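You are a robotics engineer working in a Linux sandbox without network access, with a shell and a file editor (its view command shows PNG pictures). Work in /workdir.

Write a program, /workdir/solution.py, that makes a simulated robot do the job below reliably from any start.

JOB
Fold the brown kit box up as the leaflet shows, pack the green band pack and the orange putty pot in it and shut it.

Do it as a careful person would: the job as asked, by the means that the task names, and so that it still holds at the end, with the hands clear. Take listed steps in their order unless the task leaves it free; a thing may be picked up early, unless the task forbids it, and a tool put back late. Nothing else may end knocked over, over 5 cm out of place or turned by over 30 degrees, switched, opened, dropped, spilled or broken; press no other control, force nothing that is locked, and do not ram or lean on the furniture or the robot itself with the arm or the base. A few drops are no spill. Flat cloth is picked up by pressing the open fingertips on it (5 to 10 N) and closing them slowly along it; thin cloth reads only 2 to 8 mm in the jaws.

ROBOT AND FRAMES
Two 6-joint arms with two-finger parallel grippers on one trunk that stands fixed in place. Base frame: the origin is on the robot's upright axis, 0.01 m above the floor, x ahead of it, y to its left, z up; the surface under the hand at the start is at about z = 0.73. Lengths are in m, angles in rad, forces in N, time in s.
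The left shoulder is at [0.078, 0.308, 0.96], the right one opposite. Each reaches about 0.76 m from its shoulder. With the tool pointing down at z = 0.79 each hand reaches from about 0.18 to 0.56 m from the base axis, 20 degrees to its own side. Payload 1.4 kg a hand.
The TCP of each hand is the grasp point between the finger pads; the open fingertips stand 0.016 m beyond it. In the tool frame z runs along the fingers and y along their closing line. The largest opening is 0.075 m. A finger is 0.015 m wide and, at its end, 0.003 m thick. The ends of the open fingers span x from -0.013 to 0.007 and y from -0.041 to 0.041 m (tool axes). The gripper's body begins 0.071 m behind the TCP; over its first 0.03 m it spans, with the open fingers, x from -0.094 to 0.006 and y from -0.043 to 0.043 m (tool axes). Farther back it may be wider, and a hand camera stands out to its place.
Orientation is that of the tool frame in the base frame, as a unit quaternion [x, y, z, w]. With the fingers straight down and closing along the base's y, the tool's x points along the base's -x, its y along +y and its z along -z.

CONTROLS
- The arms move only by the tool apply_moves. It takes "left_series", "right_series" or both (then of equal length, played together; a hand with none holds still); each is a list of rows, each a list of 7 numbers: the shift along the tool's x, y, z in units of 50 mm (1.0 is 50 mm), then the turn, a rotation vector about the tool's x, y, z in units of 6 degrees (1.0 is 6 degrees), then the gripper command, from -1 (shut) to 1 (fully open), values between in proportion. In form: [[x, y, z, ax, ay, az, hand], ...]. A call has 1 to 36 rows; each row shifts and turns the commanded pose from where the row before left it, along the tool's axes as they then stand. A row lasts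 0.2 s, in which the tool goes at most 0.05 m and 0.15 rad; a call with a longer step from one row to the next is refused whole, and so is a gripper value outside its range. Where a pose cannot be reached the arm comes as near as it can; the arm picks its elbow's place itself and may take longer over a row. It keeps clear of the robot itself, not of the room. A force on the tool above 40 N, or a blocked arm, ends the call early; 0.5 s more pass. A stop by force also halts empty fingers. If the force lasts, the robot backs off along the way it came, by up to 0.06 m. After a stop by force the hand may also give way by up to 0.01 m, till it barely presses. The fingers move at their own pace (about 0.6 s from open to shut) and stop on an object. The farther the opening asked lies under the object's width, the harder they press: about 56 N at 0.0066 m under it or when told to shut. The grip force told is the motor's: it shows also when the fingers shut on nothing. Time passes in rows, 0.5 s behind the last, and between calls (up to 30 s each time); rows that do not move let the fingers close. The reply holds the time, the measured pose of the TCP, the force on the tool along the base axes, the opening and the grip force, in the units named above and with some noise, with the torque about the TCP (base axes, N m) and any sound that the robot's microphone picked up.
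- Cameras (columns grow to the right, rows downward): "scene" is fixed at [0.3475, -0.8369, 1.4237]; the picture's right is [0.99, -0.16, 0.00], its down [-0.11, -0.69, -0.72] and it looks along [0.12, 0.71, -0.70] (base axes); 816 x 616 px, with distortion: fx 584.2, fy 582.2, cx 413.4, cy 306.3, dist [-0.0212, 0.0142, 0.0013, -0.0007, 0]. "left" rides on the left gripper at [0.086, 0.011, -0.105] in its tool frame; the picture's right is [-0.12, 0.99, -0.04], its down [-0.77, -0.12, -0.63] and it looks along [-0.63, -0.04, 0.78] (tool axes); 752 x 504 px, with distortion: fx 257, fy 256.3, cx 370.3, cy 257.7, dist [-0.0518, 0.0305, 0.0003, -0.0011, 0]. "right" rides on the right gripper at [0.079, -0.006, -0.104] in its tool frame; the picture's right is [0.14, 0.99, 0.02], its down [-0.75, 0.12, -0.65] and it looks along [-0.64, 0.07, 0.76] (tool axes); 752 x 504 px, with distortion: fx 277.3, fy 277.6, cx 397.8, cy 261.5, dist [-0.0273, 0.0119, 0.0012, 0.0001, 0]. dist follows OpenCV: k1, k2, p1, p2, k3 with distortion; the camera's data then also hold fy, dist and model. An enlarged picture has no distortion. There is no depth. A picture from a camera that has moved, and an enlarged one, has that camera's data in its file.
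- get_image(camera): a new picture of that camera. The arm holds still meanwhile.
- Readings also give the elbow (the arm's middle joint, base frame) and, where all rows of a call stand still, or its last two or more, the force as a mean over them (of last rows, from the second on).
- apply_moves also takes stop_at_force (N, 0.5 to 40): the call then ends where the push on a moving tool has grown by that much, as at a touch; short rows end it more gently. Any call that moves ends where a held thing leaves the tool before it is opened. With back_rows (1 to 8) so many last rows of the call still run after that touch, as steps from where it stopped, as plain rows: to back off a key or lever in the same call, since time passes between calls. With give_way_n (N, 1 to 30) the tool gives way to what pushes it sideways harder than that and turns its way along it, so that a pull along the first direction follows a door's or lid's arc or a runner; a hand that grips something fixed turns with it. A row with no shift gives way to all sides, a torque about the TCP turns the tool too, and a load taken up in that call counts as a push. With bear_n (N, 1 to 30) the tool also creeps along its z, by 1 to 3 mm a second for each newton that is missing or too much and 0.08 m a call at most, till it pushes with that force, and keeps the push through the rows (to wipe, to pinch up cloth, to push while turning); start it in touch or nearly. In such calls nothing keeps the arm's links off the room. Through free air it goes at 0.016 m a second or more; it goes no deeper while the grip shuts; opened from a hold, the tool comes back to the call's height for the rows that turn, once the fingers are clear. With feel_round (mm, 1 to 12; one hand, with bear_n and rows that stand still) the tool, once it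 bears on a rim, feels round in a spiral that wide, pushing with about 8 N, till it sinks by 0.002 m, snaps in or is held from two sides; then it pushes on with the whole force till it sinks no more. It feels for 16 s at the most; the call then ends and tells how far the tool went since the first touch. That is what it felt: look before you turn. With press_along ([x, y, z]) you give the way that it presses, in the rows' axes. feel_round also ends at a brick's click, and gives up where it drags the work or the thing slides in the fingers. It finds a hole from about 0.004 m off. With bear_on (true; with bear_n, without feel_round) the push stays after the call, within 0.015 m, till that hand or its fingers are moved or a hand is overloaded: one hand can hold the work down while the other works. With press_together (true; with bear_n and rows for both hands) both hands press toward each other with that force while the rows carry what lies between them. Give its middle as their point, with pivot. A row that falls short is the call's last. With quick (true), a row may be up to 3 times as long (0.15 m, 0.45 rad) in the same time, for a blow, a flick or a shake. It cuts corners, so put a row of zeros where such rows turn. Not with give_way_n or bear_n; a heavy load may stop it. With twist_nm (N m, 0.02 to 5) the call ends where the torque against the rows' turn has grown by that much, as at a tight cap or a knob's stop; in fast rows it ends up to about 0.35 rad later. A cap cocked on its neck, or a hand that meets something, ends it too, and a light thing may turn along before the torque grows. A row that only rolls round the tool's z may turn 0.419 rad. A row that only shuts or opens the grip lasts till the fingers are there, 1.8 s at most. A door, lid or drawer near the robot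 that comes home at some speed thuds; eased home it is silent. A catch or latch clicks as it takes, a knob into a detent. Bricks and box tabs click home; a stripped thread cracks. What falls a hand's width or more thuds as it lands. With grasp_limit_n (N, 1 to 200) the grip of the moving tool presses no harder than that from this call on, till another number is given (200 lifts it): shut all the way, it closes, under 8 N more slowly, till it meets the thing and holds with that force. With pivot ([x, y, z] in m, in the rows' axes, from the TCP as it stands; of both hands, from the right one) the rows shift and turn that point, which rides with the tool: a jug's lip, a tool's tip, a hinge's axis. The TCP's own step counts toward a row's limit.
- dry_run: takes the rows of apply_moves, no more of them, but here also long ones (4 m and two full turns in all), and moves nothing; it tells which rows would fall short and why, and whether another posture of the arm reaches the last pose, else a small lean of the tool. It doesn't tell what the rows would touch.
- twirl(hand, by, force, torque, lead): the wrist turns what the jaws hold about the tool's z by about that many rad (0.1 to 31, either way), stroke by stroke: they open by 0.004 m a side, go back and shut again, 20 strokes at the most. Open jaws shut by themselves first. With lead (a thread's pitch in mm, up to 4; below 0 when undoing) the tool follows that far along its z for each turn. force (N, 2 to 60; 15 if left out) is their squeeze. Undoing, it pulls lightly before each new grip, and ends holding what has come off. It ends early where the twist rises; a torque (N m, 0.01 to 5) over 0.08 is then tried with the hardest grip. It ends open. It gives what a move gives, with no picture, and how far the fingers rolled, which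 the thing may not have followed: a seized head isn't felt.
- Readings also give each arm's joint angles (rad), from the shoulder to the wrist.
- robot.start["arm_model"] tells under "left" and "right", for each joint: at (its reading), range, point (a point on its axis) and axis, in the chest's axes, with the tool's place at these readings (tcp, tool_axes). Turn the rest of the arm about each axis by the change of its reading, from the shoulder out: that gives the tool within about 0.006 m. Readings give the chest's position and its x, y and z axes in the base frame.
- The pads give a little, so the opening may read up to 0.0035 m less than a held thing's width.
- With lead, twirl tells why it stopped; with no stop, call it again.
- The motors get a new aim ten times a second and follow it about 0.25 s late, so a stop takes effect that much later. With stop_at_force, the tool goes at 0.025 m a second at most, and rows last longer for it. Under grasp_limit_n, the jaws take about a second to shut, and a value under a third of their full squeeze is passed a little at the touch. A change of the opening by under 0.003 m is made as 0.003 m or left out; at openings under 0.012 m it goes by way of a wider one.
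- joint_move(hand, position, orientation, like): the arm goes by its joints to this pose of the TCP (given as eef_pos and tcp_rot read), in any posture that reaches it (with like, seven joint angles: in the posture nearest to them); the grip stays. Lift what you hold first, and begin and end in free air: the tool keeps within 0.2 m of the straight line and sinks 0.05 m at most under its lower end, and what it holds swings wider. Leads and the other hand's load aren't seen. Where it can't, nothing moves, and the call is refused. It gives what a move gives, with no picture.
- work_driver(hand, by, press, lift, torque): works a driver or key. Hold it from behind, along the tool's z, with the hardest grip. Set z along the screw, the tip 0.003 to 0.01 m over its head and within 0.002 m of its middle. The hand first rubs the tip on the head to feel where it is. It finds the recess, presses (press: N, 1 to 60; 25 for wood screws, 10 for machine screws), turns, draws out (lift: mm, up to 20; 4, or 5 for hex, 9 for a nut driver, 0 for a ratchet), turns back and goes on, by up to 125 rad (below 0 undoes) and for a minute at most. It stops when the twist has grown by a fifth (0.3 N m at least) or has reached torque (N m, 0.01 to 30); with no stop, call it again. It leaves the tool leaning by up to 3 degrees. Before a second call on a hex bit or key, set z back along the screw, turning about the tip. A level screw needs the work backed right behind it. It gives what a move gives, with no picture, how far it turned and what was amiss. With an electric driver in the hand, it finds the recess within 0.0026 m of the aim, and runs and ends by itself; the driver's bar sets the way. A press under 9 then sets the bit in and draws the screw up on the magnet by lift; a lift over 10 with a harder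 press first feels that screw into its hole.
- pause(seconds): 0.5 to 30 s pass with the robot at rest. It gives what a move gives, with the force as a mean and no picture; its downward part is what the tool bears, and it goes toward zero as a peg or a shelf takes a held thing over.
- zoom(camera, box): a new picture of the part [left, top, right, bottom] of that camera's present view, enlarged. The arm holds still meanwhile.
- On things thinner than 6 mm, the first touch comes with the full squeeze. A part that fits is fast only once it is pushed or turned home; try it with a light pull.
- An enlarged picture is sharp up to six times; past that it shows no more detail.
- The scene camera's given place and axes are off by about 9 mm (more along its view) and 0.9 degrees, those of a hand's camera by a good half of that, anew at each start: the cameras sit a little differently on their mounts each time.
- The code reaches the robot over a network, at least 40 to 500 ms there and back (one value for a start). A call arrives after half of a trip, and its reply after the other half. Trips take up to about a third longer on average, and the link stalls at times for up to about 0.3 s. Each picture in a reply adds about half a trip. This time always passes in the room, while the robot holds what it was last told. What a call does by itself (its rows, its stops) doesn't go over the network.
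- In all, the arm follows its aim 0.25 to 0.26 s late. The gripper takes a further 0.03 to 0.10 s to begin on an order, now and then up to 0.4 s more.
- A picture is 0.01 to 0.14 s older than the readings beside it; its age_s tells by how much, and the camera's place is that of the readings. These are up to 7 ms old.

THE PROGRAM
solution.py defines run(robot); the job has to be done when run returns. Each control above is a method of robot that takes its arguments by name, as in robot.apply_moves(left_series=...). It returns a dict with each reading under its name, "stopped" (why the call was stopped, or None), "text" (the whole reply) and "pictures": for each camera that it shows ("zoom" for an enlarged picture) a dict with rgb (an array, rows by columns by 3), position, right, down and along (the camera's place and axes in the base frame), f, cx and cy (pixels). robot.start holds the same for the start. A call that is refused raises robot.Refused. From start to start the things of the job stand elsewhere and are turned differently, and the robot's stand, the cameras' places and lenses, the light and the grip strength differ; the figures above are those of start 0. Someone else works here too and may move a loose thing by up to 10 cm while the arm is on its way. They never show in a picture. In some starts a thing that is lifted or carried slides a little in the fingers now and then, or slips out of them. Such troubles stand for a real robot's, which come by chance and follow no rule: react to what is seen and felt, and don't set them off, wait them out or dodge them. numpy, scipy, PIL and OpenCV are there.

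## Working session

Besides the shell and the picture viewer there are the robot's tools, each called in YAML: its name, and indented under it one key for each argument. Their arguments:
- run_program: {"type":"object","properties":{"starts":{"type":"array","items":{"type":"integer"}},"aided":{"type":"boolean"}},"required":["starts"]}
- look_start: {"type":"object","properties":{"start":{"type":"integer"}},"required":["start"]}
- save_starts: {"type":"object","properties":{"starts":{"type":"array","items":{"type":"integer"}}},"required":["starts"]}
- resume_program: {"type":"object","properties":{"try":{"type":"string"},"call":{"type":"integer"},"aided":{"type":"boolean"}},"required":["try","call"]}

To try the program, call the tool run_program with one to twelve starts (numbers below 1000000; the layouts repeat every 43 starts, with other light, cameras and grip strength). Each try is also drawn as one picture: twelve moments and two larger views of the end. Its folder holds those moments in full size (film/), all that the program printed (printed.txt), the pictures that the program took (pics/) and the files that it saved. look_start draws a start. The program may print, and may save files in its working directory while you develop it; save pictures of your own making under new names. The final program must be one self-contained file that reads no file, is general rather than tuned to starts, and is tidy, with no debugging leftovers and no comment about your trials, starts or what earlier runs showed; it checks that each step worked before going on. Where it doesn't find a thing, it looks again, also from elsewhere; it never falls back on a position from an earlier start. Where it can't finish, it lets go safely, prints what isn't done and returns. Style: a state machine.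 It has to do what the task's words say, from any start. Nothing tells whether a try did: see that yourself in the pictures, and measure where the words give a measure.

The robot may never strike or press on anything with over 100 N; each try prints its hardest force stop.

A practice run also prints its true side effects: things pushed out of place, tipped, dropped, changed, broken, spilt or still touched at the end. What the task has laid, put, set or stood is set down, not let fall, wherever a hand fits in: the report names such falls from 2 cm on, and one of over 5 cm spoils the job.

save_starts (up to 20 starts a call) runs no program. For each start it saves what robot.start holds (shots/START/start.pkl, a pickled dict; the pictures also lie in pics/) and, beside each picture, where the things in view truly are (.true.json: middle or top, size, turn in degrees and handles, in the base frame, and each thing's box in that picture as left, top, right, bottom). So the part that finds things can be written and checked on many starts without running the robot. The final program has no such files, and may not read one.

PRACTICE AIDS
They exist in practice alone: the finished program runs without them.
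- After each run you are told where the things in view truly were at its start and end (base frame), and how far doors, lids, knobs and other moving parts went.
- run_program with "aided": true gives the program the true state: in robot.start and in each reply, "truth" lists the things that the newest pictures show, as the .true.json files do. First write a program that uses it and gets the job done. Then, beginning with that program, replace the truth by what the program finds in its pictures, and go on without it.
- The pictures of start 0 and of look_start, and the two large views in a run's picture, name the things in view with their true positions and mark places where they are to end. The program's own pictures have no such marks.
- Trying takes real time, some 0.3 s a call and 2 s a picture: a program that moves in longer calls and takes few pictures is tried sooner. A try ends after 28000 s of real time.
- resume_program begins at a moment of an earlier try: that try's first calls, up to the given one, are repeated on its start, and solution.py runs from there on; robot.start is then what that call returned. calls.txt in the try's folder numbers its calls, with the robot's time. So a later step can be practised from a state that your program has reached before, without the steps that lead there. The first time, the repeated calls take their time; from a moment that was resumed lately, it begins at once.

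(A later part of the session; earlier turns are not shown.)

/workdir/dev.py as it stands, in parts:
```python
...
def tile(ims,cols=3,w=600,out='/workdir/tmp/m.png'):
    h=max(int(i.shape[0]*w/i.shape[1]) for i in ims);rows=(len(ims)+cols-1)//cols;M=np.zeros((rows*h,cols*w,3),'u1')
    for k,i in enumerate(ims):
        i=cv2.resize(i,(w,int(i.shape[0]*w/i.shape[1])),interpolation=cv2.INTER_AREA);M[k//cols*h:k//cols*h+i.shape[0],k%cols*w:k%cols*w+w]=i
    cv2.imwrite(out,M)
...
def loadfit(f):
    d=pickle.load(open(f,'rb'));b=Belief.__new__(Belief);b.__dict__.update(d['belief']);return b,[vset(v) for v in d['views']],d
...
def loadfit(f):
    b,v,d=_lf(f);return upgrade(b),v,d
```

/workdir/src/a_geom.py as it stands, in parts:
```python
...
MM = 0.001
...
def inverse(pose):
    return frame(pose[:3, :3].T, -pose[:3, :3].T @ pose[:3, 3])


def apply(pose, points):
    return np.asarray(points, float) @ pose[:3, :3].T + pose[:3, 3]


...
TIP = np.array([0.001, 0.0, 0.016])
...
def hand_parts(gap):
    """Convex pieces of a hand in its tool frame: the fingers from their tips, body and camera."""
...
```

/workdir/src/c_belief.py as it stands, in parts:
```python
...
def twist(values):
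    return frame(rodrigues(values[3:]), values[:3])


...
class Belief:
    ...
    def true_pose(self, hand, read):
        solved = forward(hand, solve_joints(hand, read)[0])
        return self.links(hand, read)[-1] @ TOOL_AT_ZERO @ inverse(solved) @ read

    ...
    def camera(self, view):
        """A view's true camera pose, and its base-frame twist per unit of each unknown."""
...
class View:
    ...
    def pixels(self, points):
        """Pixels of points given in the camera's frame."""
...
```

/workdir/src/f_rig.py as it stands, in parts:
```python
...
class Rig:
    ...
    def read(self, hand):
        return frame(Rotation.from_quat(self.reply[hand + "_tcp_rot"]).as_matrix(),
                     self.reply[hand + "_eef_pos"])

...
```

View /workdir/tmp/m.png

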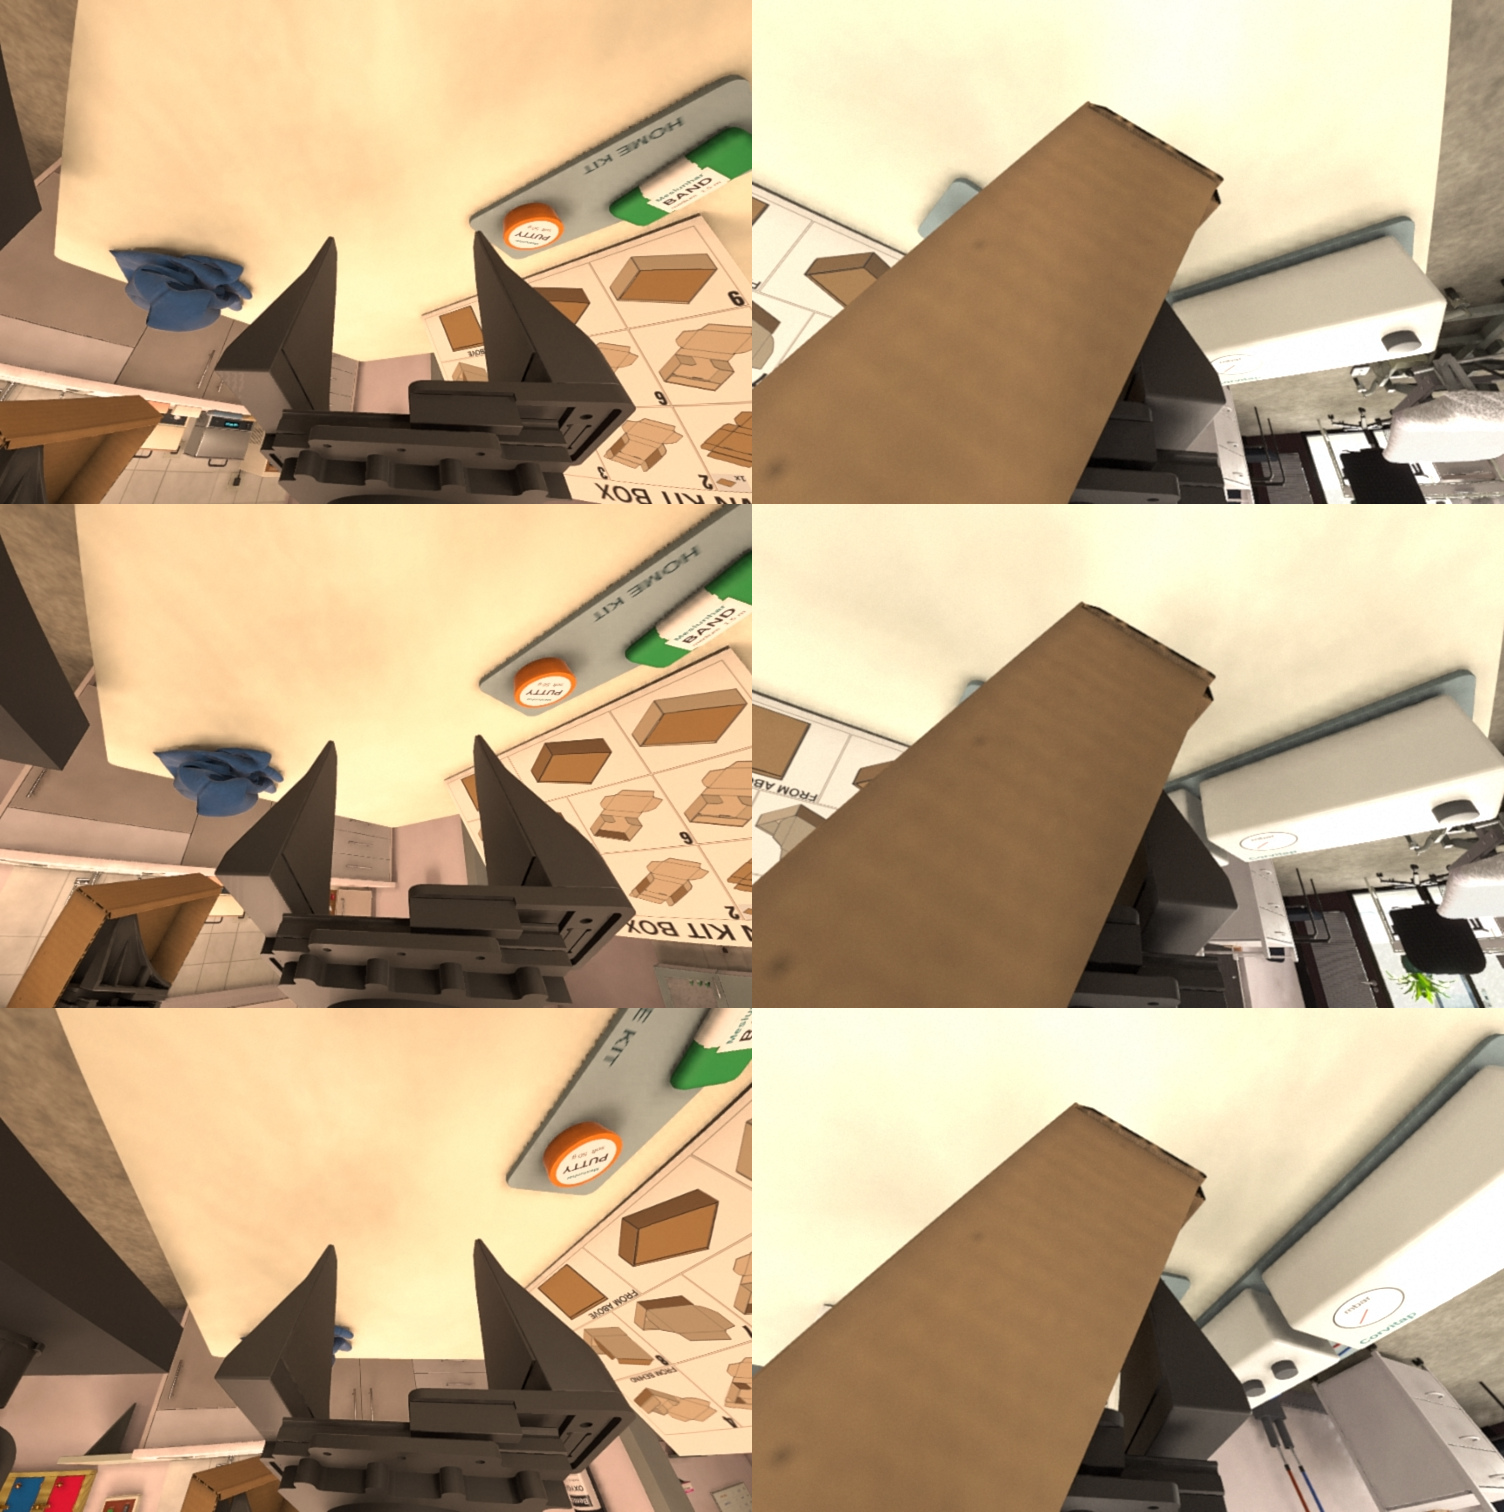

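```bash
cd /workdir && rm -f tmp/m.png; cat > tmp/z1.py <<'E'
exec(open('/workdir/dev.py').read())
ims=[]
for f in (568,575,582,589):
    b,v,d=loadfit(f'runs/095_start97/fit{f}.pkl')
    im=v[0].rgb[...,::-1][304:504,0:300]
    ims.append(cv2.resize((255*(im/255.)**0.6).astype('u1'),None,fx=3,fy=3,interpolation=cv2.INTER_CUBIC))
    print(d['truth'].get('B'))
tile(ims,2,800)
E
python3 tmp/z1.py
```

```text
{'name': 'brown kit box', 'centre': [0.469, -0.101, 0.922], 'size': [0.183, 0.163, 0.003], 'yaw': -158.0, 'tilt': 69, 'foot_top_z': [0.822, 1.022]}
{'name': 'brown kit box', 'centre': [0.464, -0.106, 0.925], 'size': [0.183, 0.163, 0.003], 'yaw': -155.0, 'tilt': 67, 'foot_top_z': [0.843, 1.007]}
{'name': 'brown kit box', 'centre': [0.466, -0.1, 0.935], 'size': [0.183, 0.163, 0.003], 'yaw': -153.0, 'tilt': 69, 'foot_top_z': [0.848, 1.023]}
{'name': 'brown kit box', 'centre': [0.464, -0.084, 0.926], 'size': [0.183, 0.163, 0.003], 'yaw': -142.0, 'tilt': 73, 'foot_top_z': [0.839, 1.013]}
```

View /workdir/tmp/m.png

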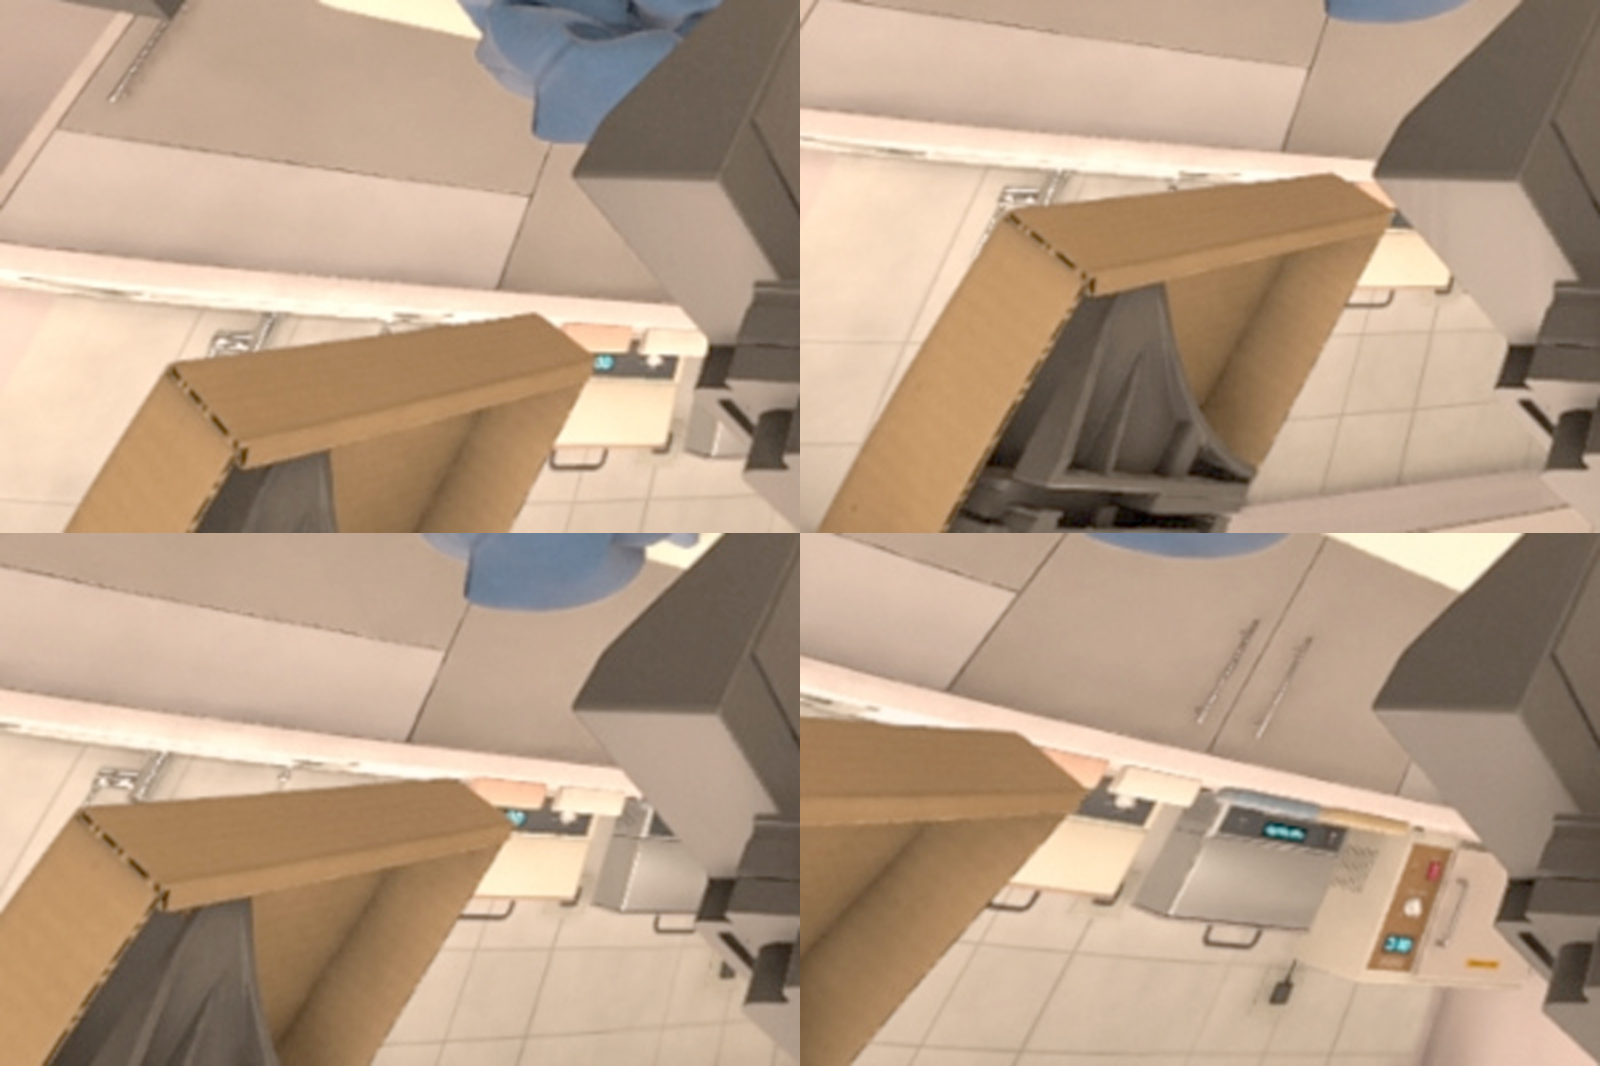

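```bash
cd /workdir && sed -n 1,140p src/c_belief.py
```

```text
# ----------------------------------------------------------------------------
# What the robot believes: errors of arms and cameras, the box's place and its folds
# ----------------------------------------------------------------------------

JOINT_PLAY = np.array([0.003, 0.003, 0.004, 0.007, 0.007, 0.007])


def twist(values):
    return frame(rodrigues(values[3:]), values[:3])


def twist_columns(rot, point):
    """Base-frame twists of unit shifts along, and turns about, the axes rot through point."""
    out = np.zeros((6, 6))
    out[:3, :3] = out[3:, 3:] = rot
    out[:3, 3:] = np.cross(point, rot.T).T
    return out


class Belief:
    """One Gaussian over all that is not read exactly."""

    def __init__(self, start):
        links = np.tile([0.002] * 3 + [0.005] * 3, (6, 1))
        links[0, :3], links[:4, 3] = 0.006, 0.012
        links[:, 3:] += JOINT_AXES * np.array([0.008, 0.025, 0.03, 0.06, 0.02, 0.05])[:, None]
        spreads = {"box": [0.1, 0.1, 0.015, 0.001, 0.001, 1.0],
                   "angles": [0.3] * len(HINGES),
                   "scene": [0.006, 0.006, 0.015, 0.012, 0.012, 0.012]}
        self.mount = {}
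        for hand in HANDS:
            spreads[hand + " links"] = links.ravel()
            spreads[hand + " sag"] = [1e-5, 0.002, 0.004, 0.01, 0.012, 1e-5]
            spreads[hand + " gain"] = [0.012, 0.008, 0.01, 0.008, 0.008, 0.006]
            spreads[hand] = [0.004, 0.004, 0.007, 0.008, 0.008, 0.009]
            model = start["arm_model"][hand]
            tool = frame(nearest_rotation(model["tool_axes"]), start[hand + "_eef_pos"])
            self.mount[hand] = inverse(tool) @ View(hand, start["pictures"][hand]).read
        spreads.update({hand + " play": JOINT_PLAY for hand in HANDS})
        self.part, at = {}, 0
        for name, values in spreads.items():
            self.part[name] = np.arange(at, at + len(values))
            at += len(values)
        self.mean = np.r_[0.4, -0.15, 0.737, np.zeros(at - 3)]
        self.cov = np.diag(np.concatenate(list(spreads.values())) ** 2)

    def values(self, name):
        return self.mean[self.part[name]]

    @property
    def box(self):
        x, y, z, roll, pitch, yaw = self.values("box")
        return frame(rodrigues([roll, pitch, 0]) @ rodrigues(yaw * Z), (x, y, z))

    @property
    def yaw(self):
        return np.degrees(self.values("box")[5])

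    @property
    def stand(self):
        return np.array([*self.values("box")[:2], self.yaw])

    def box_at(self, stand):
        return frame(spin(Z, stand[2]), (*stand[:2], self.values("box")[2]))

    @property
    def angles(self):
        return dict(zip(HINGES, self.values("angles")))

    def index(self, hinge):
        return self.part["angles"][HINGES.index(hinge)]

    def doubt(self, hinge):
        return np.sqrt(self.cov[self.index(hinge), self.index(hinge)])

    def forget(self, index, value, spread):
        self.mean[index] = value
        self.cov[index, :] = self.cov[:, index] = 0
        self.cov[index, index] = spread ** 2

    def expect(self, hinge, degrees, spread):
        self.forget(self.index(hinge), degrees, spread)

    def expect_box(self, x, y, yaw, spread, turn):
        self.forget(0, x, spread)
        self.forget(1, y, spread)
        self.forget(5, np.radians(yaw), np.radians(turn))

    def loosen_box(self, spread, turn):
        self.expect_box(*self.box[:2, 3], self.yaw, spread, turn)

    def loosen_arm(self, hand, times=1):
        """Forgets that part of the joints' errors which holds for one posture only."""
        for index, spread in zip(self.part[hand + " play"], times * JOINT_PLAY):
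            self.forget(index, 0, spread)

    def links(self, hand, read):
        """The true link frames when the tool is read at this pose."""
        joints = solve_joints(hand, read)[0]
        joints = (joints + self.values(hand + " play") + self.values(hand + " sag") * weight_torques(hand, joints)
                  + self.values(hand + " gain") * (joints - JOINT_USUAL))
        errors = self.values(hand + " links").reshape(6, 6)
        out, pose = [], frame(None, SHOULDER[hand])
        for point, axis, angle, error in zip(JOINT_POINTS, JOINT_AXES, joints, errors):
            rot = rodrigues(error[3:]) @ rodrigues(axis * angle)
            pose = pose @ frame(rot, point + error[:3] - rot @ point)
            out.append(pose)
        return out

    def true_pose(self, hand, read):
        solved = forward(hand, solve_joints(hand, read)[0])
        return self.links(hand, read)[-1] @ TOOL_AT_ZERO @ inverse(solved) @ read

    def read_pose(self, hand, true):
        """The reading at which the tool truly has this pose."""
        read = true
        for _ in range(3):
            read = read @ inverse(self.true_pose(hand, read)) @ true
        return read

    def tool_slopes(self, hand, read):
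        """The tool's base-frame twist per unit of each unknown."""
        slopes = np.zeros((6, len(self.mean)))
        columns = [twist_columns(link[:3, :3], apply(link, point))
                   for link, point in zip(self.links(hand, read), JOINT_POINTS)]
        slopes[:, self.part[hand + " links"]] = np.hstack(columns)
        about_axes = np.array([c[:, 3:] @ a for c, a in zip(columns, JOINT_AXES)]).T
        joints = solve_joints(hand, read)[0]
        slopes[:, self.part[hand + " play"]] = about_axes
        slopes[:, self.part[hand + " sag"]] = about_axes * weight_torques(hand, joints)
        slopes[:, self.part[hand + " gain"]] = about_axes * (joints - JOINT_USUAL)
        return slopes

    def camera(self, view):
        """A view's true camera pose, and its base-frame twist per unit of each unknown."""
        if view.name == "scene":
            pose, slopes = view.read, np.zeros((6, len(self.mean)))
        else:
```

```bash
cd /workdir && cat > tmp/z2.py <<'E'
exec(open('/workdir/dev.py').read())
for f,gap,fb,ft,bl,tl in ((545,.0126,(365,111),(489,195),(0,215),(66,504)),(552,.075,(338,103),(473,181),(0,385),(305,504))):
    b,v,d=loadfit(f'runs/095_start97/fit{f}.pkl');v=v[1]
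    cam=b.camera(v)[0];tool=b.true_pose('right',v.read@inverse(b.mount['right']))
    if f==545: C0=inverse(cam)@b.box;print('belief tips',[apply(inverse(b.box)@tool,TIP+s*gap/2*Y)*1000 for s in (1,-1)])
    def res(p):
        C=C0@twist(p);P=v.pixels(apply(C,np.array([(-93,78,0),(-93,78,52),(-93,-30,0),(-93,-10,52)])*MM))
        def ld(a,c,q): n=np.array([-(c-a)[1],(c-a)[0]]);return (np.array(q)-a)@n/np.linalg.norm(n)
        return np.r_[P[0]-fb,P[1]-ft,ld(P[0],P[2],bl),ld(P[1],P[3],tl),p[3:]*(8 if f==545 else 2)]
    r=least_squares(res,np.zeros(6));B=cam@C0@twist(r.x);T=inverse(B)@tool
    print(f,r.fun.round(1),np.degrees(r.x[3:]),[apply(T,TIP+s*gap/2*Y)*1000 for s in (1,-1)]);print(T)
    print((apply(T,hand_parts(gap)[8])*1000).round())
E
python3 tmp/z2.py; grep -h "right tip" runs/094_start*/log.txt | grep "gap 1[23]\." | awk '$0 ~ /lag/' | head -0; for r in 094 095; do for d in runs/${r}_start*; do echo $d $(grep -A3 "heard: click" $d/log.txt | grep "right tip" | head -1| cut -c1-150) $(grep -A8 "heard: click" $d/log.txt | grep " fit " | head -1| cut -c1-80); done; done
```

```text
belief tips [array([-49.74,  60.12,  34.8 ]), array([-50.28,  51.26,  25.86])]
545 [-0.   0.   0.  -0.   0.  -0.  -0.2  0.5 -0.4] [-1.09  3.53 -2.74] [array([-45.06,  70.8 ,  10.15]), array([-44.63,  62.1 ,   1.04])]
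[[-0.97 -0.03  0.23 -0.05]
 [ 0.15  0.69  0.71  0.05]
 [-0.18  0.72 -0.67  0.02]
 [ 0.    0.    0.    1.  ]]
[[ 31. -34.  43.]
 [ 25. -52.  60.]
 [ 28.  28. 108.]
 [ 22.  10. 125.]
 [-67. -20.  25.]
 [-73. -37.  41.]
 [-71.  42.  90.]
 [-76.  25. 106.]]
552 [-0.   0.   0.  -0.  -0.  -0.  -0.6  0.4  0.2] [-18.32  11.1    4.57] [array([-48.12,  81.73,  48.01]), array([-43.05,  48.35, -18.96])]
[[-0.92 -0.07  0.39 -0.05]
 [ 0.32  0.45  0.84  0.05]
 [-0.23  0.89 -0.39  0.02]
 [ 0.    0.    0.    1.  ]]
[[ 14. -52.  27.]
 [  4. -73.  36.]
 [  8. -12. 107.]
 [ -2. -32. 117.]
 [-79. -19.   4.]
 [-89. -40.  13.]
 [-85.  21.  84.]
 [-95.   0.  94.]]
runs/094_start106 #424 t808.9 right tip [-36.1 62.8 3.8] lag [22.9 30.2 29.7] F [ 1.2 -5.2 19.4] gap 11.9 0.0 tilt [-17.3 -33.5] #429 fit lr 0.82 [398. -51.] 2 d [-5. -1. -2.] -1 rim=81/88 inner=99/92
runs/094_start49 #379 t700.2 right tip [-33.7 62.2 4.5] lag [23.7 29. 32.8] F [ 0.6 -3.5 17.5] gap 11.8 0.1 tilt [-18.9 -34.5] #384 fit lr 0.78 [ 395. -123.] -7 d [-9. -3. 1.] 0
runs/094_start50 #681 t1442.1 right tip [-23.8 60. 4. ] lag [ 1.1 21.1 25.8] F [ 0. -3.7 17.7] gap 11.9 0.1 tilt [ -3.3 -40.1] #686 fit lr 0.74 [343. -96.] 3 d [ -1. -11. -3.] 0 inner=99/94
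runs/094_start52 #507 t1030.0 right tip [-38.3 62.8 4.9] lag [25.6 32.3 34.9] F [ 1. -7.2 23. ] gap 11.9 0.0 tilt [-17.9 -33. ] #512 fit lr 0.79 [396. -83.] -7 d [-1. 5. -0.] 0
runs/094_start55 #373 t827.0 right tip [-48.6 60.7 -0.8] lag [17.2 30.9 29.5] F [ 2.2 2.3 10.2] gap 12.2 0.0 tilt [-12.4 -37.2] #378 fit lr 0.74 [410. -65.] -7 d [ 5. -4. -1.] 0 rim=81/85 inner=99/94
runs/094_start64 #396 t813.6 right tip [-50.1 62.5 2.6] lag [10.1 25.2 26.3] F [-0.2 -0.3 14.8] gap 11.9 0.0 tilt [ -9. -39.5] #401 fit lr 0.75 [ 393. -131.] -7 d [ 5. -5. -1.] 0
runs/094_start65 #418 t1022.2 right tip [58.7 74.6 55.1] lag [-1. -0.5 5.5] F [ 0.2 -1.1 6.8] gap 0.0 35.6 tilt [5.5 3. ] #421 fit r 0.77 [ 394. -155.] -6 d [ 5. -2. 1.] 0 rim=81/91 inner=99/89
runs/094_start66 #436 t877.6 right tip [-20. 63.6 1.6] lag [36.2 26.2 36.9] F [ 0. -5.1 18.2] gap 12.2 0.1 tilt [-28.5 -31.4] #441 fit lr 0.76 [ 398. -156.] -5 d [-1. -6. 6.] 1
runs/094_start67 #415 t799.6 right tip [-43.3 62.5 6. ] lag [12.7 24.1 29.1] F [ 1.7 -1. 15.5] gap 11.6 0.1 tilt [-11.6 -39.4] #420 fit lr 0.79 [ 392. -145.] -6 d [16. -9. 4.] 0 rim=81/89 inner=99/91
runs/094_start69 #375 t680.9 right tip [-9.1 63.8 2. ] lag [34.4 34.9 35.4] F [ 4.6 -0.2 11.8] gap 12.1 0.1 tilt [-25.1 -22. ] #380 fit lr 0.74 [381. -23.] -3 d [ 9. -7. 3.] 0 rim=81/91 inner=99/88
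runs/094_start70 #392 t887.2 right tip [-18.7 58.7 1.6] lag [27.8 39.8 33.6] F [ 2.5 2.3 10.6] gap 11.8 0.0 tilt [-21.9 -24.6] #397 fit lr 0.79 [386. 27.] -4 d [-1. 0. 1.] 1 rim=81/93 inner=99/86
runs/094_start95 #410 t858.3 right tip [-40.5 64.7 4.2] lag [19.8 23.6 31.2] F [ 0.8 -4.4 17.3] gap 11.9 0.1 tilt [-18.1 -38.5] #415 fit lr 0.75 [ 395. -135.] -2 d [-3. -7. 3.] -1
runs/095_start55 #389 t833.6 right tip [-34.5 65.5 2.5] lag [28.7 30.4 32.9] F [ 1.4 -1.6 15.8] gap 11.8 0.0 tilt [-21.9 -33.9] #394 fit lr 0.78 [409. -70.] 3 d [ 4. -4. -2.] 0
runs/095_start87 #510 t1030.0 right tip [-44.8 64.5 2.3] lag [15.2 30.5 30.1] F [ 1.4 -1.3 14.9] gap 11.8 0.1 tilt [-13.1 -38.6] #515 fit lr 0.77 [ 393. -109.] -8 d [ 1. -3. 2.] 0
runs/095_start88 #427 fit l 0.87 [ 393. -113.] 2 d [-3. -4. 2.] 0 rim=81/90 inner=99/89
runs/095_start90 #533 t1017.7 right tip [-56.5 65.6 2.9] lag [ 7.8 30.4 29.2] F [ 2. -2.2 16.4] gap 11.8 0.0 tilt [ -8. -40.3] #538 fit lr 0.80 [ 394. -163.] -19 d [11. -4. 4.] -1
runs/095_start91 #458 fit l 0.89 [396. 7.] -6 d [-10. 2. -3.] 0 rim=81/89 inner=99/90
runs/095_start93
runs/095_start94 #514 fit l 0.77 [ 353. -178.] -1 d [-0. -8. 3.] 0 rim=81/94 inner=99/85
runs/095_start96 #559 t1224.4 right tip [-54.8 74.7 61.4] lag [-3. 0.4 4.8] F [-0.2 -1.4 12.7] gap 0.0 39.6 tilt [-6.7 -2.5] #562 fit r 0.72 [ 415. -157.] -7 d [ -7. -15. -2.] -1 rim=81/93 inner=99/87
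runs/095_start97 #540 t1105.4 right tip [-50.4 63.8 1.8] lag [18. 31.7 32.5] F [ 1.1 -3.1 17.1] gap 12.0 0.2 tilt [-12.6 -39.2] #545 fit lr 0.67 [398. -93.] -10 d [ 3. 5. -20.] -1 tilt5
runs/095_start98 #351 t647.9 right tip [-37.5 63.1 1.6] lag [28.6 28.3 33. ] F [ 0.7 0.9 14.4] gap 12.2 0.0 tilt [-21.4 -33.8] #356 fit lr 0.78 [407. -65.] 3 d [-1. -4. 3.] 0
```

```bash
cd /workdir; rm -f tmp/m.png; python3 - <<'E'
import cv2,glob,numpy as np
ims=[]
for f in sorted(glob.glob('runs/095_start97/film/*'))[8:11]:
    im=cv2.imread(f);print(im.shape)
    h,w=im.shape[:2]
    c=im[int(h*.15):int(h*.5),int(w*.33):int(w*.62)]
    ims.append(cv2.resize((255*(c/255.)**0.7).astype('u1'),(620,560),interpolation=cv2.INTER_CUBIC))
cv2.imwrite('tmp/m.png',np.hstack(ims))
E
ls runs/095_start97/pics | tail -30
```

```text
(400, 640, 3)
(400, 640, 3)
(400, 640, 3)
663_left.json
663_left.png
667_right.json
667_right.png
668_scene.json
668_scene.png
671_left.json
671_left.png
674_right.json
674_right.png
675_scene.json
675_scene.png
678_left.json
678_left.png
681_right.json
681_right.png
682_scene.json
682_scene.png
686_left.json
686_left.png
690_right.json
690_right.png
691_scene.json
691_scene.png
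695_left.json
695_left.png
699_right.json
699_right.png
700_scene.json
700_scene.png
```

View /workdir/tmp/m.png

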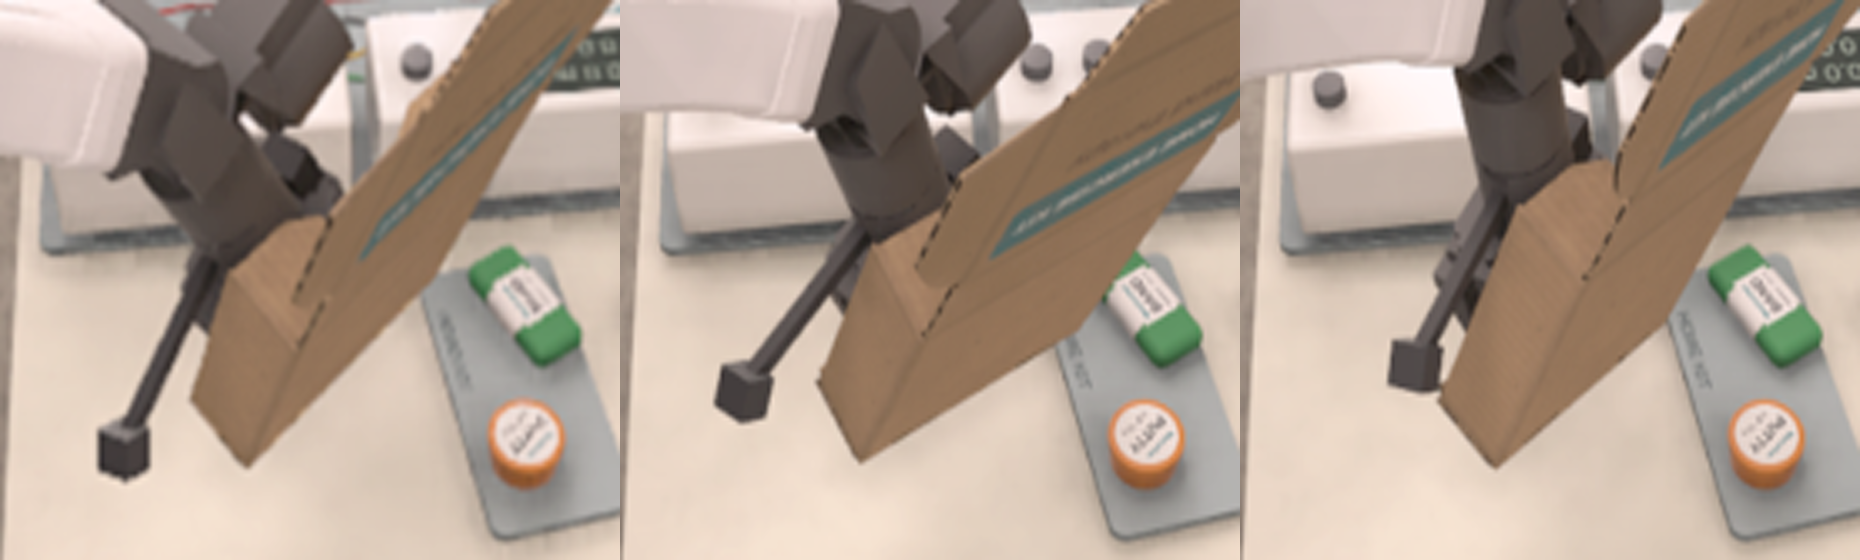

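```bash
cd /workdir && for f in 17 18 19 20 21 22; do echo "== f$f"; grep -n -i -E "chock|clinch|press" tmp/f$f.py | cut -c1-170 | head -24; done; grep -n "def clinch" -A40 old/src093/h_skills.py | cut -c1-170; grep -n "^class Press" -A22 src/g_strokes.py; grep -n "^def pressing" -B3 -A16 src/*.py | cut -c1-170
```

```text
== f17
== f18
14:''','''        with contextlib.suppress(NoRoom):
== f19
14:sub('h','''            self.move(hand, [pose, press.hover(belief.box)], 0.012)
18:        self.move(other, [self.pose(other), shifted(chock.hover(belief.box)[0], -8 * MM * belief.box[:3, 1])], 0.008)
21:                self.move(other, [self.pose(other), shifted(clear, 2 * MM * Z), shifted(clear, chock.rise * Z)], 0.008)
24:            self.move(hand, [pose, press.hover(belief.box)], 0.012)
31:        """Slides the flat blank to another stand under pressing fingertips."""
37:        self.move(hand, [pressing(hand, shifted(hold.pose, share * way), hold.force * (0.4 * unit(way) - Z), hold.tip)
54:        with contextlib.suppress(NoRoom):
65:        quietly = contextlib.suppress(Trouble, self.robot.Refused)
== f20
2:span('g','class Chock(Hold):','class Press(Hold):','''class Chock(Hold):
26:sub('h','self.families(Still, (other, self.pose(other)), [], [])','self.families(Still, (other, self.pose(other), chock.gap), [], [])')
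27:span('h','            if self.clicked or again == 2:','    def press_home','''            self.move(hand, [pose, press.hover(belief.box)], 0.012)
32:        self.move(other, [self.pose(other), shifted(clear, 8 * MM * Z), shifted(clear, chock.rise * Z)], 0.008)
50:                with contextlib.suppress(NoRoom):
== f21
== f22
17:        self.move(nudge.hand, [*(pressing(nudge.hand, pose, -nudge.force * Z) for pose in path), away], 0.006)
344:    def clinch(self, clasp, chock):
345-        """One hand keeps the foot of the inner wall in while the other presses the tabs into their slots."""
346-        belief, hand, other = self.belief, clasp.hand, chock.hand
347-        self.lift_off()
348-        self.come_over(chock)
349-        self.land(other, belief.box @ chock.local)
350-        for again in range(3):
351-            if again:
352-                self.come_over(clasp)
353-                self.move(hand, [clasp.hover(belief.box, up) for up in (0.04, 0)], 0.01)
354-                self.pinch(clasp)
355-            self.seat(clasp, chock)
356-            press, _ = self.choose(self.presses([hand] * 2), self.families(Still, (other, self.pose(other)), [], []))
357-            self.come_over(press)
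358-            fine(self,hand,*FRONT)
359-            pose = self.land(hand, belief.box @ press.local)
360-            self.bear_down(hand, pose, (6, 12, 20, press.force))
361-            self.where(hand, other)
362-            fine(self,hand,*FRONT)
363-            for push, down in ((6, 1), (9, 0), (9, 5), (1, 5), (5, chock.force)):
364-                if not self.clicked:
365-                    self.wedge(chock, push, down)
366-                    fine(self,hand,*FRONT)
367-            if self.clicked or again == 2:
368-                clear = shifted(self.pose(other), -16 * MM * belief.box[:3, 1])
369-                self.move(other, [self.pose(other), shifted(clear, 2 * MM * Z), shifted(clear, chock.rise * Z)], 0.008)
370-                self.where(hand, other)
371-                fine(self,hand,*FRONT)
372-            self.move(hand, [pose, press.hover(belief.box)], 0.012)
373-            belief.loosen_box(5 * MM, 2)
374-            if self.clicked:
375-                return
376-
377-    def press_home(self):
378-        """Presses on a rolled wall whose tabs stand in their slots but have not clicked."""
379-        press, = self.choose(self.presses(HANDS))
380-        hand, belief = press.hand, self.belief
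381-        self.lift_off()
382-        self.park(OTHER[hand])
383-        self.home_in(hand, press.hover)
384-        pose = self.land(hand, belief.box @ press.local)
353:class Press(Hold):
354-    """The flat ends of shut fingers press on the ridge of the rolled wall."""
355-
356-    height = 57.5 * MM
357-
358-    def __init__(self, hand, x, *attitude):
359-        super().__init__(hand, 27, (), x, 0.075, *attitude)
360-        rot = self.local[:3, :3]
361-        self.touching, self.tip, self.local = FRONT + FRONT_EARS, TIP, tip_pose(self.spot + self.height * Z, rot)
362-        breadth = np.abs(rot[1, :2]) @ (11 * MM, 2 * FINGER)
363-        self.cost = self.cost / 2 + 4 * (12.6 * MM - breadth) + 0.1 * max(-rot[1, 2] - 0.09, 0)
364-
365-
366-class Grip(Stroke):
367-    """The jaws hold a wall upright by its faces."""
368-
369-    def __init__(self, angles, wall, hand, flip, pitch, along):
370-        super().__init__((), wall, hand, flip, pitch, along)
371-        self.wall, self.touching, self.overhang = wall, (wall,), 30 * MM * np.cos(np.radians(angles[wall]))
372-
373-    def pose(self, box, out=0.0, up=0.0):
374-        return box @ tip_pose(self.base.spot(out, self.along, 26 * MM + up), self.upright)
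375-
src/a_geom.py-209-JOINT_STIFFNESS = np.array([290.0, 290, 270, 9.2, 9.2, 9.2])
src/a_geom.py-210-
src/a_geom.py-211-
src/a_geom.py:212:def pressing(hand, pose, force, point=TIP):
src/a_geom.py-213-    """The command under which the soft arm, held at this pose, pushes with this force."""
src/a_geom.py-214-    joints = solve_joints(hand, pose)[0]
src/a_geom.py-215-    links = link_frames(hand, joints)
src/a_geom.py-216-    points, axes = joint_lines(links)
src/a_geom.py-217-    torques = cross(axes, apply(pose, point) - points) @ force
src/a_geom.py-218-    return forward(hand, joints + torques / JOINT_STIFFNESS) @ inverse(links[-1] @ TOOL_AT_ZERO) @ pose
```

```bash
cd /workdir && for r in 092 093; do for d in runs/${r}_start*; do echo "== $d"; grep -A9 "heard: click" $d/log.txt | head -10 | grep -v "CK\|roomiest" | cut -c1-170; done; done 2>&1 | tail -90
```

```text
#527 fit l 0.84 [ 387. -103.] -9 d [ 5. -1.  3.] 0  inner=99/95
== runs/093_start45
#395 TEXT None ['heard: click, click']
#395 t828.5 left tip [61.1 74.6 56.1] lag [-0.3  1.2  4.8] F [ 3.7 -2.   8.4] gap 0.0 41.3 tilt [-20.1   9.7]
#396 t831.4 left tip [53.4 78.5 41.7] lag [ 50.  -24.9  28.9] F [-2.2  0.5 28.3] gap 0.0 41.1 tilt [-18.5   8.9]
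#396 t831.4 right tip [-52.7  71.7  -2.8] lag [11.7 35.  35.1] F [-0.1  0.7 14.9] gap 0.0 38.6 tilt [-10.3 -39.7]
#397 A front=90 rim=91 inner=89
#398 t835.1 left tip [53.2 78.4 41.4] lag [ 49.8 -25.   28.6] F [-1.4  1.2 27.7] gap 0.0 41.1 tilt [-18.4   8.9]
#398 t835.1 right tip [-51.2  57.9  27. ] lag [ 1.4  2.2 -0.2] F [ 0.2  1.  -3.6] gap 0.0 39.0 tilt [-10.6 -39.9]
#399 A front=90 rim=94 inner=85
#402 fit lr 0.77 [ 398. -125.] -18 d [ 5. -7.  3.] 0  rim=81/94 inner=99/85
== runs/093_start47
#439 TEXT None ['heard: click, click']
#439 t993.2 left tip [-25.5  82.   40.6] lag [ 54.3 -53.4  28.7] F [-0.3 -1.1 29.1] gap 0.0 37.1 tilt [-18.7   3.1]
#439 t993.2 right tip [-38.6  69.4  -3.1] lag [22.1 25.3 32.3] F [ 0.5 -2.2 19.4] gap 0.0 41.2 tilt [-20.8 -39. ]
#440 A front=90 rim=82 inner=99
#441 t997.0 left tip [-25.5  82.2  40.2] lag [ 54.3 -53.2  28.2] F [ 1.9 -3.6 26.9] gap 0.0 36.7 tilt [-18.7   3.1]
#441 t997.0 right tip [-36.8  54.6  27.4] lag [1.8 1.2 0.5] F [ 0.3  1.3 -3.6] gap 0.0 41.3 tilt [-21.3 -39. ]
#442 A front=90 rim=89 inner=92
#445 fit lr 0.77 [ 398. -173.] -7 d [ 9. -7.  0.] -1  rim=81/89 inner=99/90
== runs/093_start49
#396 TEXT None ['heard: click, click']
#396 t746.3 left tip [-29.8  78.6  42.8] lag [-13.8 -30.4  25.4] F [ 0.2 -1.1 29.8] gap 0.0 41.9 tilt [2.9 5.1]
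#396 t746.3 right tip [-34.2  67.3  -3.3] lag [28.6 31.9 39.6] F [ 1.2 -3.  17.7] gap 0.0 42.2 tilt [-23.1 -36.4]
#397 A front=90 rim=81 inner=99
#398 t749.8 left tip [-31.5  85.9  40.4] lag [-15.5 -23.   22.7] F [-2.4  0.1 28.8] gap 0.0 43.1 tilt [2.6 2.9]
#398 t749.8 right tip [-30.8  54.7  31.2] lag [3.4 3.3 4.7] F [ 1.1  2.6 -2.1] gap 0.0 42.6 tilt [-23.7 -36.9]
#399 A front=89 rim=86 inner=93
#402 fit lr 0.73 [ 384. -124.] -6 d [-7.  1.  2.] 0  rim=81/86 inner=99/93 nbe=93/75
== runs/093_start50
#519 TEXT None ['heard: click, click']
#519 t1140.3 left tip [57.7 76.2 45.3] lag [-24.8  -8.9  25.5] F [-2.6  0.6 30.3] gap 0.0 41.3 tilt [ 5.2 10.2]
#519 t1140.3 right tip [-31.4  63.3   1.7] lag [15.2 26.1 28. ] F [-1.3 -7.5 23.1] gap 0.0 45.6 tilt [ -9.3 -32.5]
#520 A front=90 rim=81 inner=100
#521 t1143.4 left tip [58.1 75.9 45. ] lag [-24.4  -9.3  25.2] F [-1.5  1.1 30.6] gap 0.0 41.6 tilt [ 5.1 10.1]
#521 t1143.4 right tip [-30.2  48.   32.3] lag [1.3 0.7 0.5] F [ 0.1  1.2 -3.9] gap 0.0 45.7 tilt [ -9.5 -33. ]
#522 A front=90 rim=89 inner=90
#525 fit lr 0.60 [ 353. -100.] 1 d [ -6.  -6. -30.] -2 tilt3 rim=81/89 inner=99/90
== runs/093_start53
#470 TEXT None ['heard: click, click']
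#470 t988.1 left tip [ 0.8 80.8 41.5] lag [ 36.1 -44.2  29.9] F [ 4.4 -2.7 28.8] gap 0.0 39.3 tilt [-13.1   3.6]
#470 t988.1 right tip [-45.9  73.3  -2.8] lag [12.1 25.5 33.4] F [ 3.1 -3.1 15.9] gap 0.0 39.5 tilt [-15.5 -38.6]
#471 A front=90 rim=85 inner=95
#472 t991.8 left tip [ 0.7 80.4 41. ] lag [ 35.8 -44.7  29.4] F [-0.2 -0.1 26.7] gap 0.0 39.2 tilt [-12.9   3.4]
#472 t991.8 right tip [-43.6  56.9  27. ] lag [ 2.5 -0.4  0.1] F [-0.8  0.2 -3.6] gap 0.0 39.1 tilt [-15.9 -38.4]
#473 A front=90 rim=91 inner=88
#476 fit lr 0.70 [ 422. -142.] -6 d [ 1. -6.  3.] -1  rim=81/91 inner=99/88
== runs/093_start55
#360 TEXT None ['heard: click, click']
#360 t777.0 left tip [23.2 80.  44.6] lag [  8.3 -31.6  23.5] F [-2.2  0.8 28.6] gap 0.0 44.8 tilt [-5.7  4.1]
#360 t777.0 right tip [-33.9  69.1  -5.7] lag [31.3 27.6 33.9] F [ 2.2 -0.  11.9] gap 0.0 44.6 tilt [-23.2 -33.3]
#361 A front=90 rim=81 inner=100
#362 t781.1 left tip [20.2 72.4 47.2] lag [  5.3 -39.3  26.2] F [-3.9 -2.8 32.5] gap 0.0 44.3 tilt [-4.9  6. ]
#362 t781.1 right tip [-30.9  43.8   9.5] lag [  3.   -9.1 -15. ] F [ 11.3   9.5 -19.2] gap 0.0 44.3 tilt [-24.4 -29.8]
#363 A front=90 rim=82 inner=98
#366 fit lr 0.87 [419. -83.] 13 d [ 3. -3. -1.] -1  
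== runs/093_start60
#369 TEXT None ['heard: click, click']
#370 A front=90 rim=85 inner=96
#371 t773.1 left tip [42.6 76.3 45.7] lag [-21.9  -3.8  23.6] F [-1.7 -0.1 28.8] gap 0.0 39.6 tilt [3.7 8.7]
#371 t773.1 right tip [-19.3  51.2  35.4] lag [ 3.   0.4 -0.3] F [ 0.9  0.7 -3.2] gap 0.0 43.9 tilt [-23.  -31.7]
#372 A front=90 rim=90 inner=91
#375 fit lr 0.76 [392. -41.] -4 d [1. 4. 2.] 0  rim=81/88 inner=99/91
#375 stand [382.  73.  -2.] 11.7 1
== runs/093_start62
#357 TEXT None ['heard: click, click']
#358 A front=90 rim=84 inner=96
#359 t689.0 left tip [59.9 79.3 45.8] lag [-23.2  12.   22.3] F [-2.   0.9 31.3] gap 0.0 38.6 tilt [5.7 5.3]
#359 t689.0 right tip [-10.4  68.7  42.8] lag [ 2.  -0.3 -1.1] F [-0.1  0.2 -2.8] gap 0.0 42.1 tilt [-24.1 -30.3]
#360 A front=90 rim=90 inner=91
#363 fit lr 0.78 [379. -13.] -4 d [-7. -7.  4.] 1  rim=81/89 inner=99/91
#363 stand [370. 102.   0.] 10.5 0
== runs/093_start63
#357 TEXT None ['heard: click, click']
#357 t715.4 left tip [57.4 76.9 41.9] lag [-28.4 -29.6  31.5] F [-2.2  1.7 30.6] gap 0.0 45.7 tilt [13.3  4.2]
#357 t715.4 right tip [-31.8  60.8  -3.2] lag [32.5 33.5 35.9] F [ 1.1 -1.8 16.2] gap 0.0 39.0 tilt [-24. -33.]
#358 A front=90 rim=80 inner=100
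#359 t719.3 left tip [57.6 77.6 41.6] lag [-28.2 -28.9  31.3] F [-1.5  0.5 30.8] gap 0.0 45.9 tilt [13.2  3.9]
#359 t719.3 right tip [-30.4  47.   28.2] lag [1.3 2.4 1.6] F [ 2.2  3.1 -2.8] gap 0.0 39.3 tilt [-24.4 -33.4]
#360 A front=90 rim=83 inner=96
#363 fit lr 0.83 [400. -55.] 3 d [-3.  4.  1.] 0  
== runs/093_start95
#393 TEXT None ['heard: click, click']
#393 t765.7 left tip [-53.2  83.6  43.1] lag [ 25.4 -49.2  24.4] F [ 2.6 -3.1 29.8] gap 0.0 40.8 tilt [-9.6  3. ]
#393 t765.7 right tip [-33.5  68.   -1.5] lag [20.6 21.9 31.3] F [ 0.8 -2.3 16.3] gap 0.0 40.8 tilt [-20.3 -38. ]
#394 A front=90 rim=82 inner=98
#395 t769.3 left tip [-56.8  76.9  41.6] lag [ 21.9 -56.   22.8] F [ 0.6 -7.2 24.3] gap 0.0 40.6 tilt [-8.9  4.4]
#395 t769.3 right tip [-37.4  39.8   8.9] lag [ -3.4 -11.5 -20.2] F [  3.8  10.9 -22.9] gap 0.0 41.7 tilt [-20.2 -33.7]
#396 A front=90 rim=89 inner=92
#399 fit lr 0.69 [ 400. -157.] -9 d [ 21.  17. -16.] 1 tilt8 rim=81/89 inner=99/92
```

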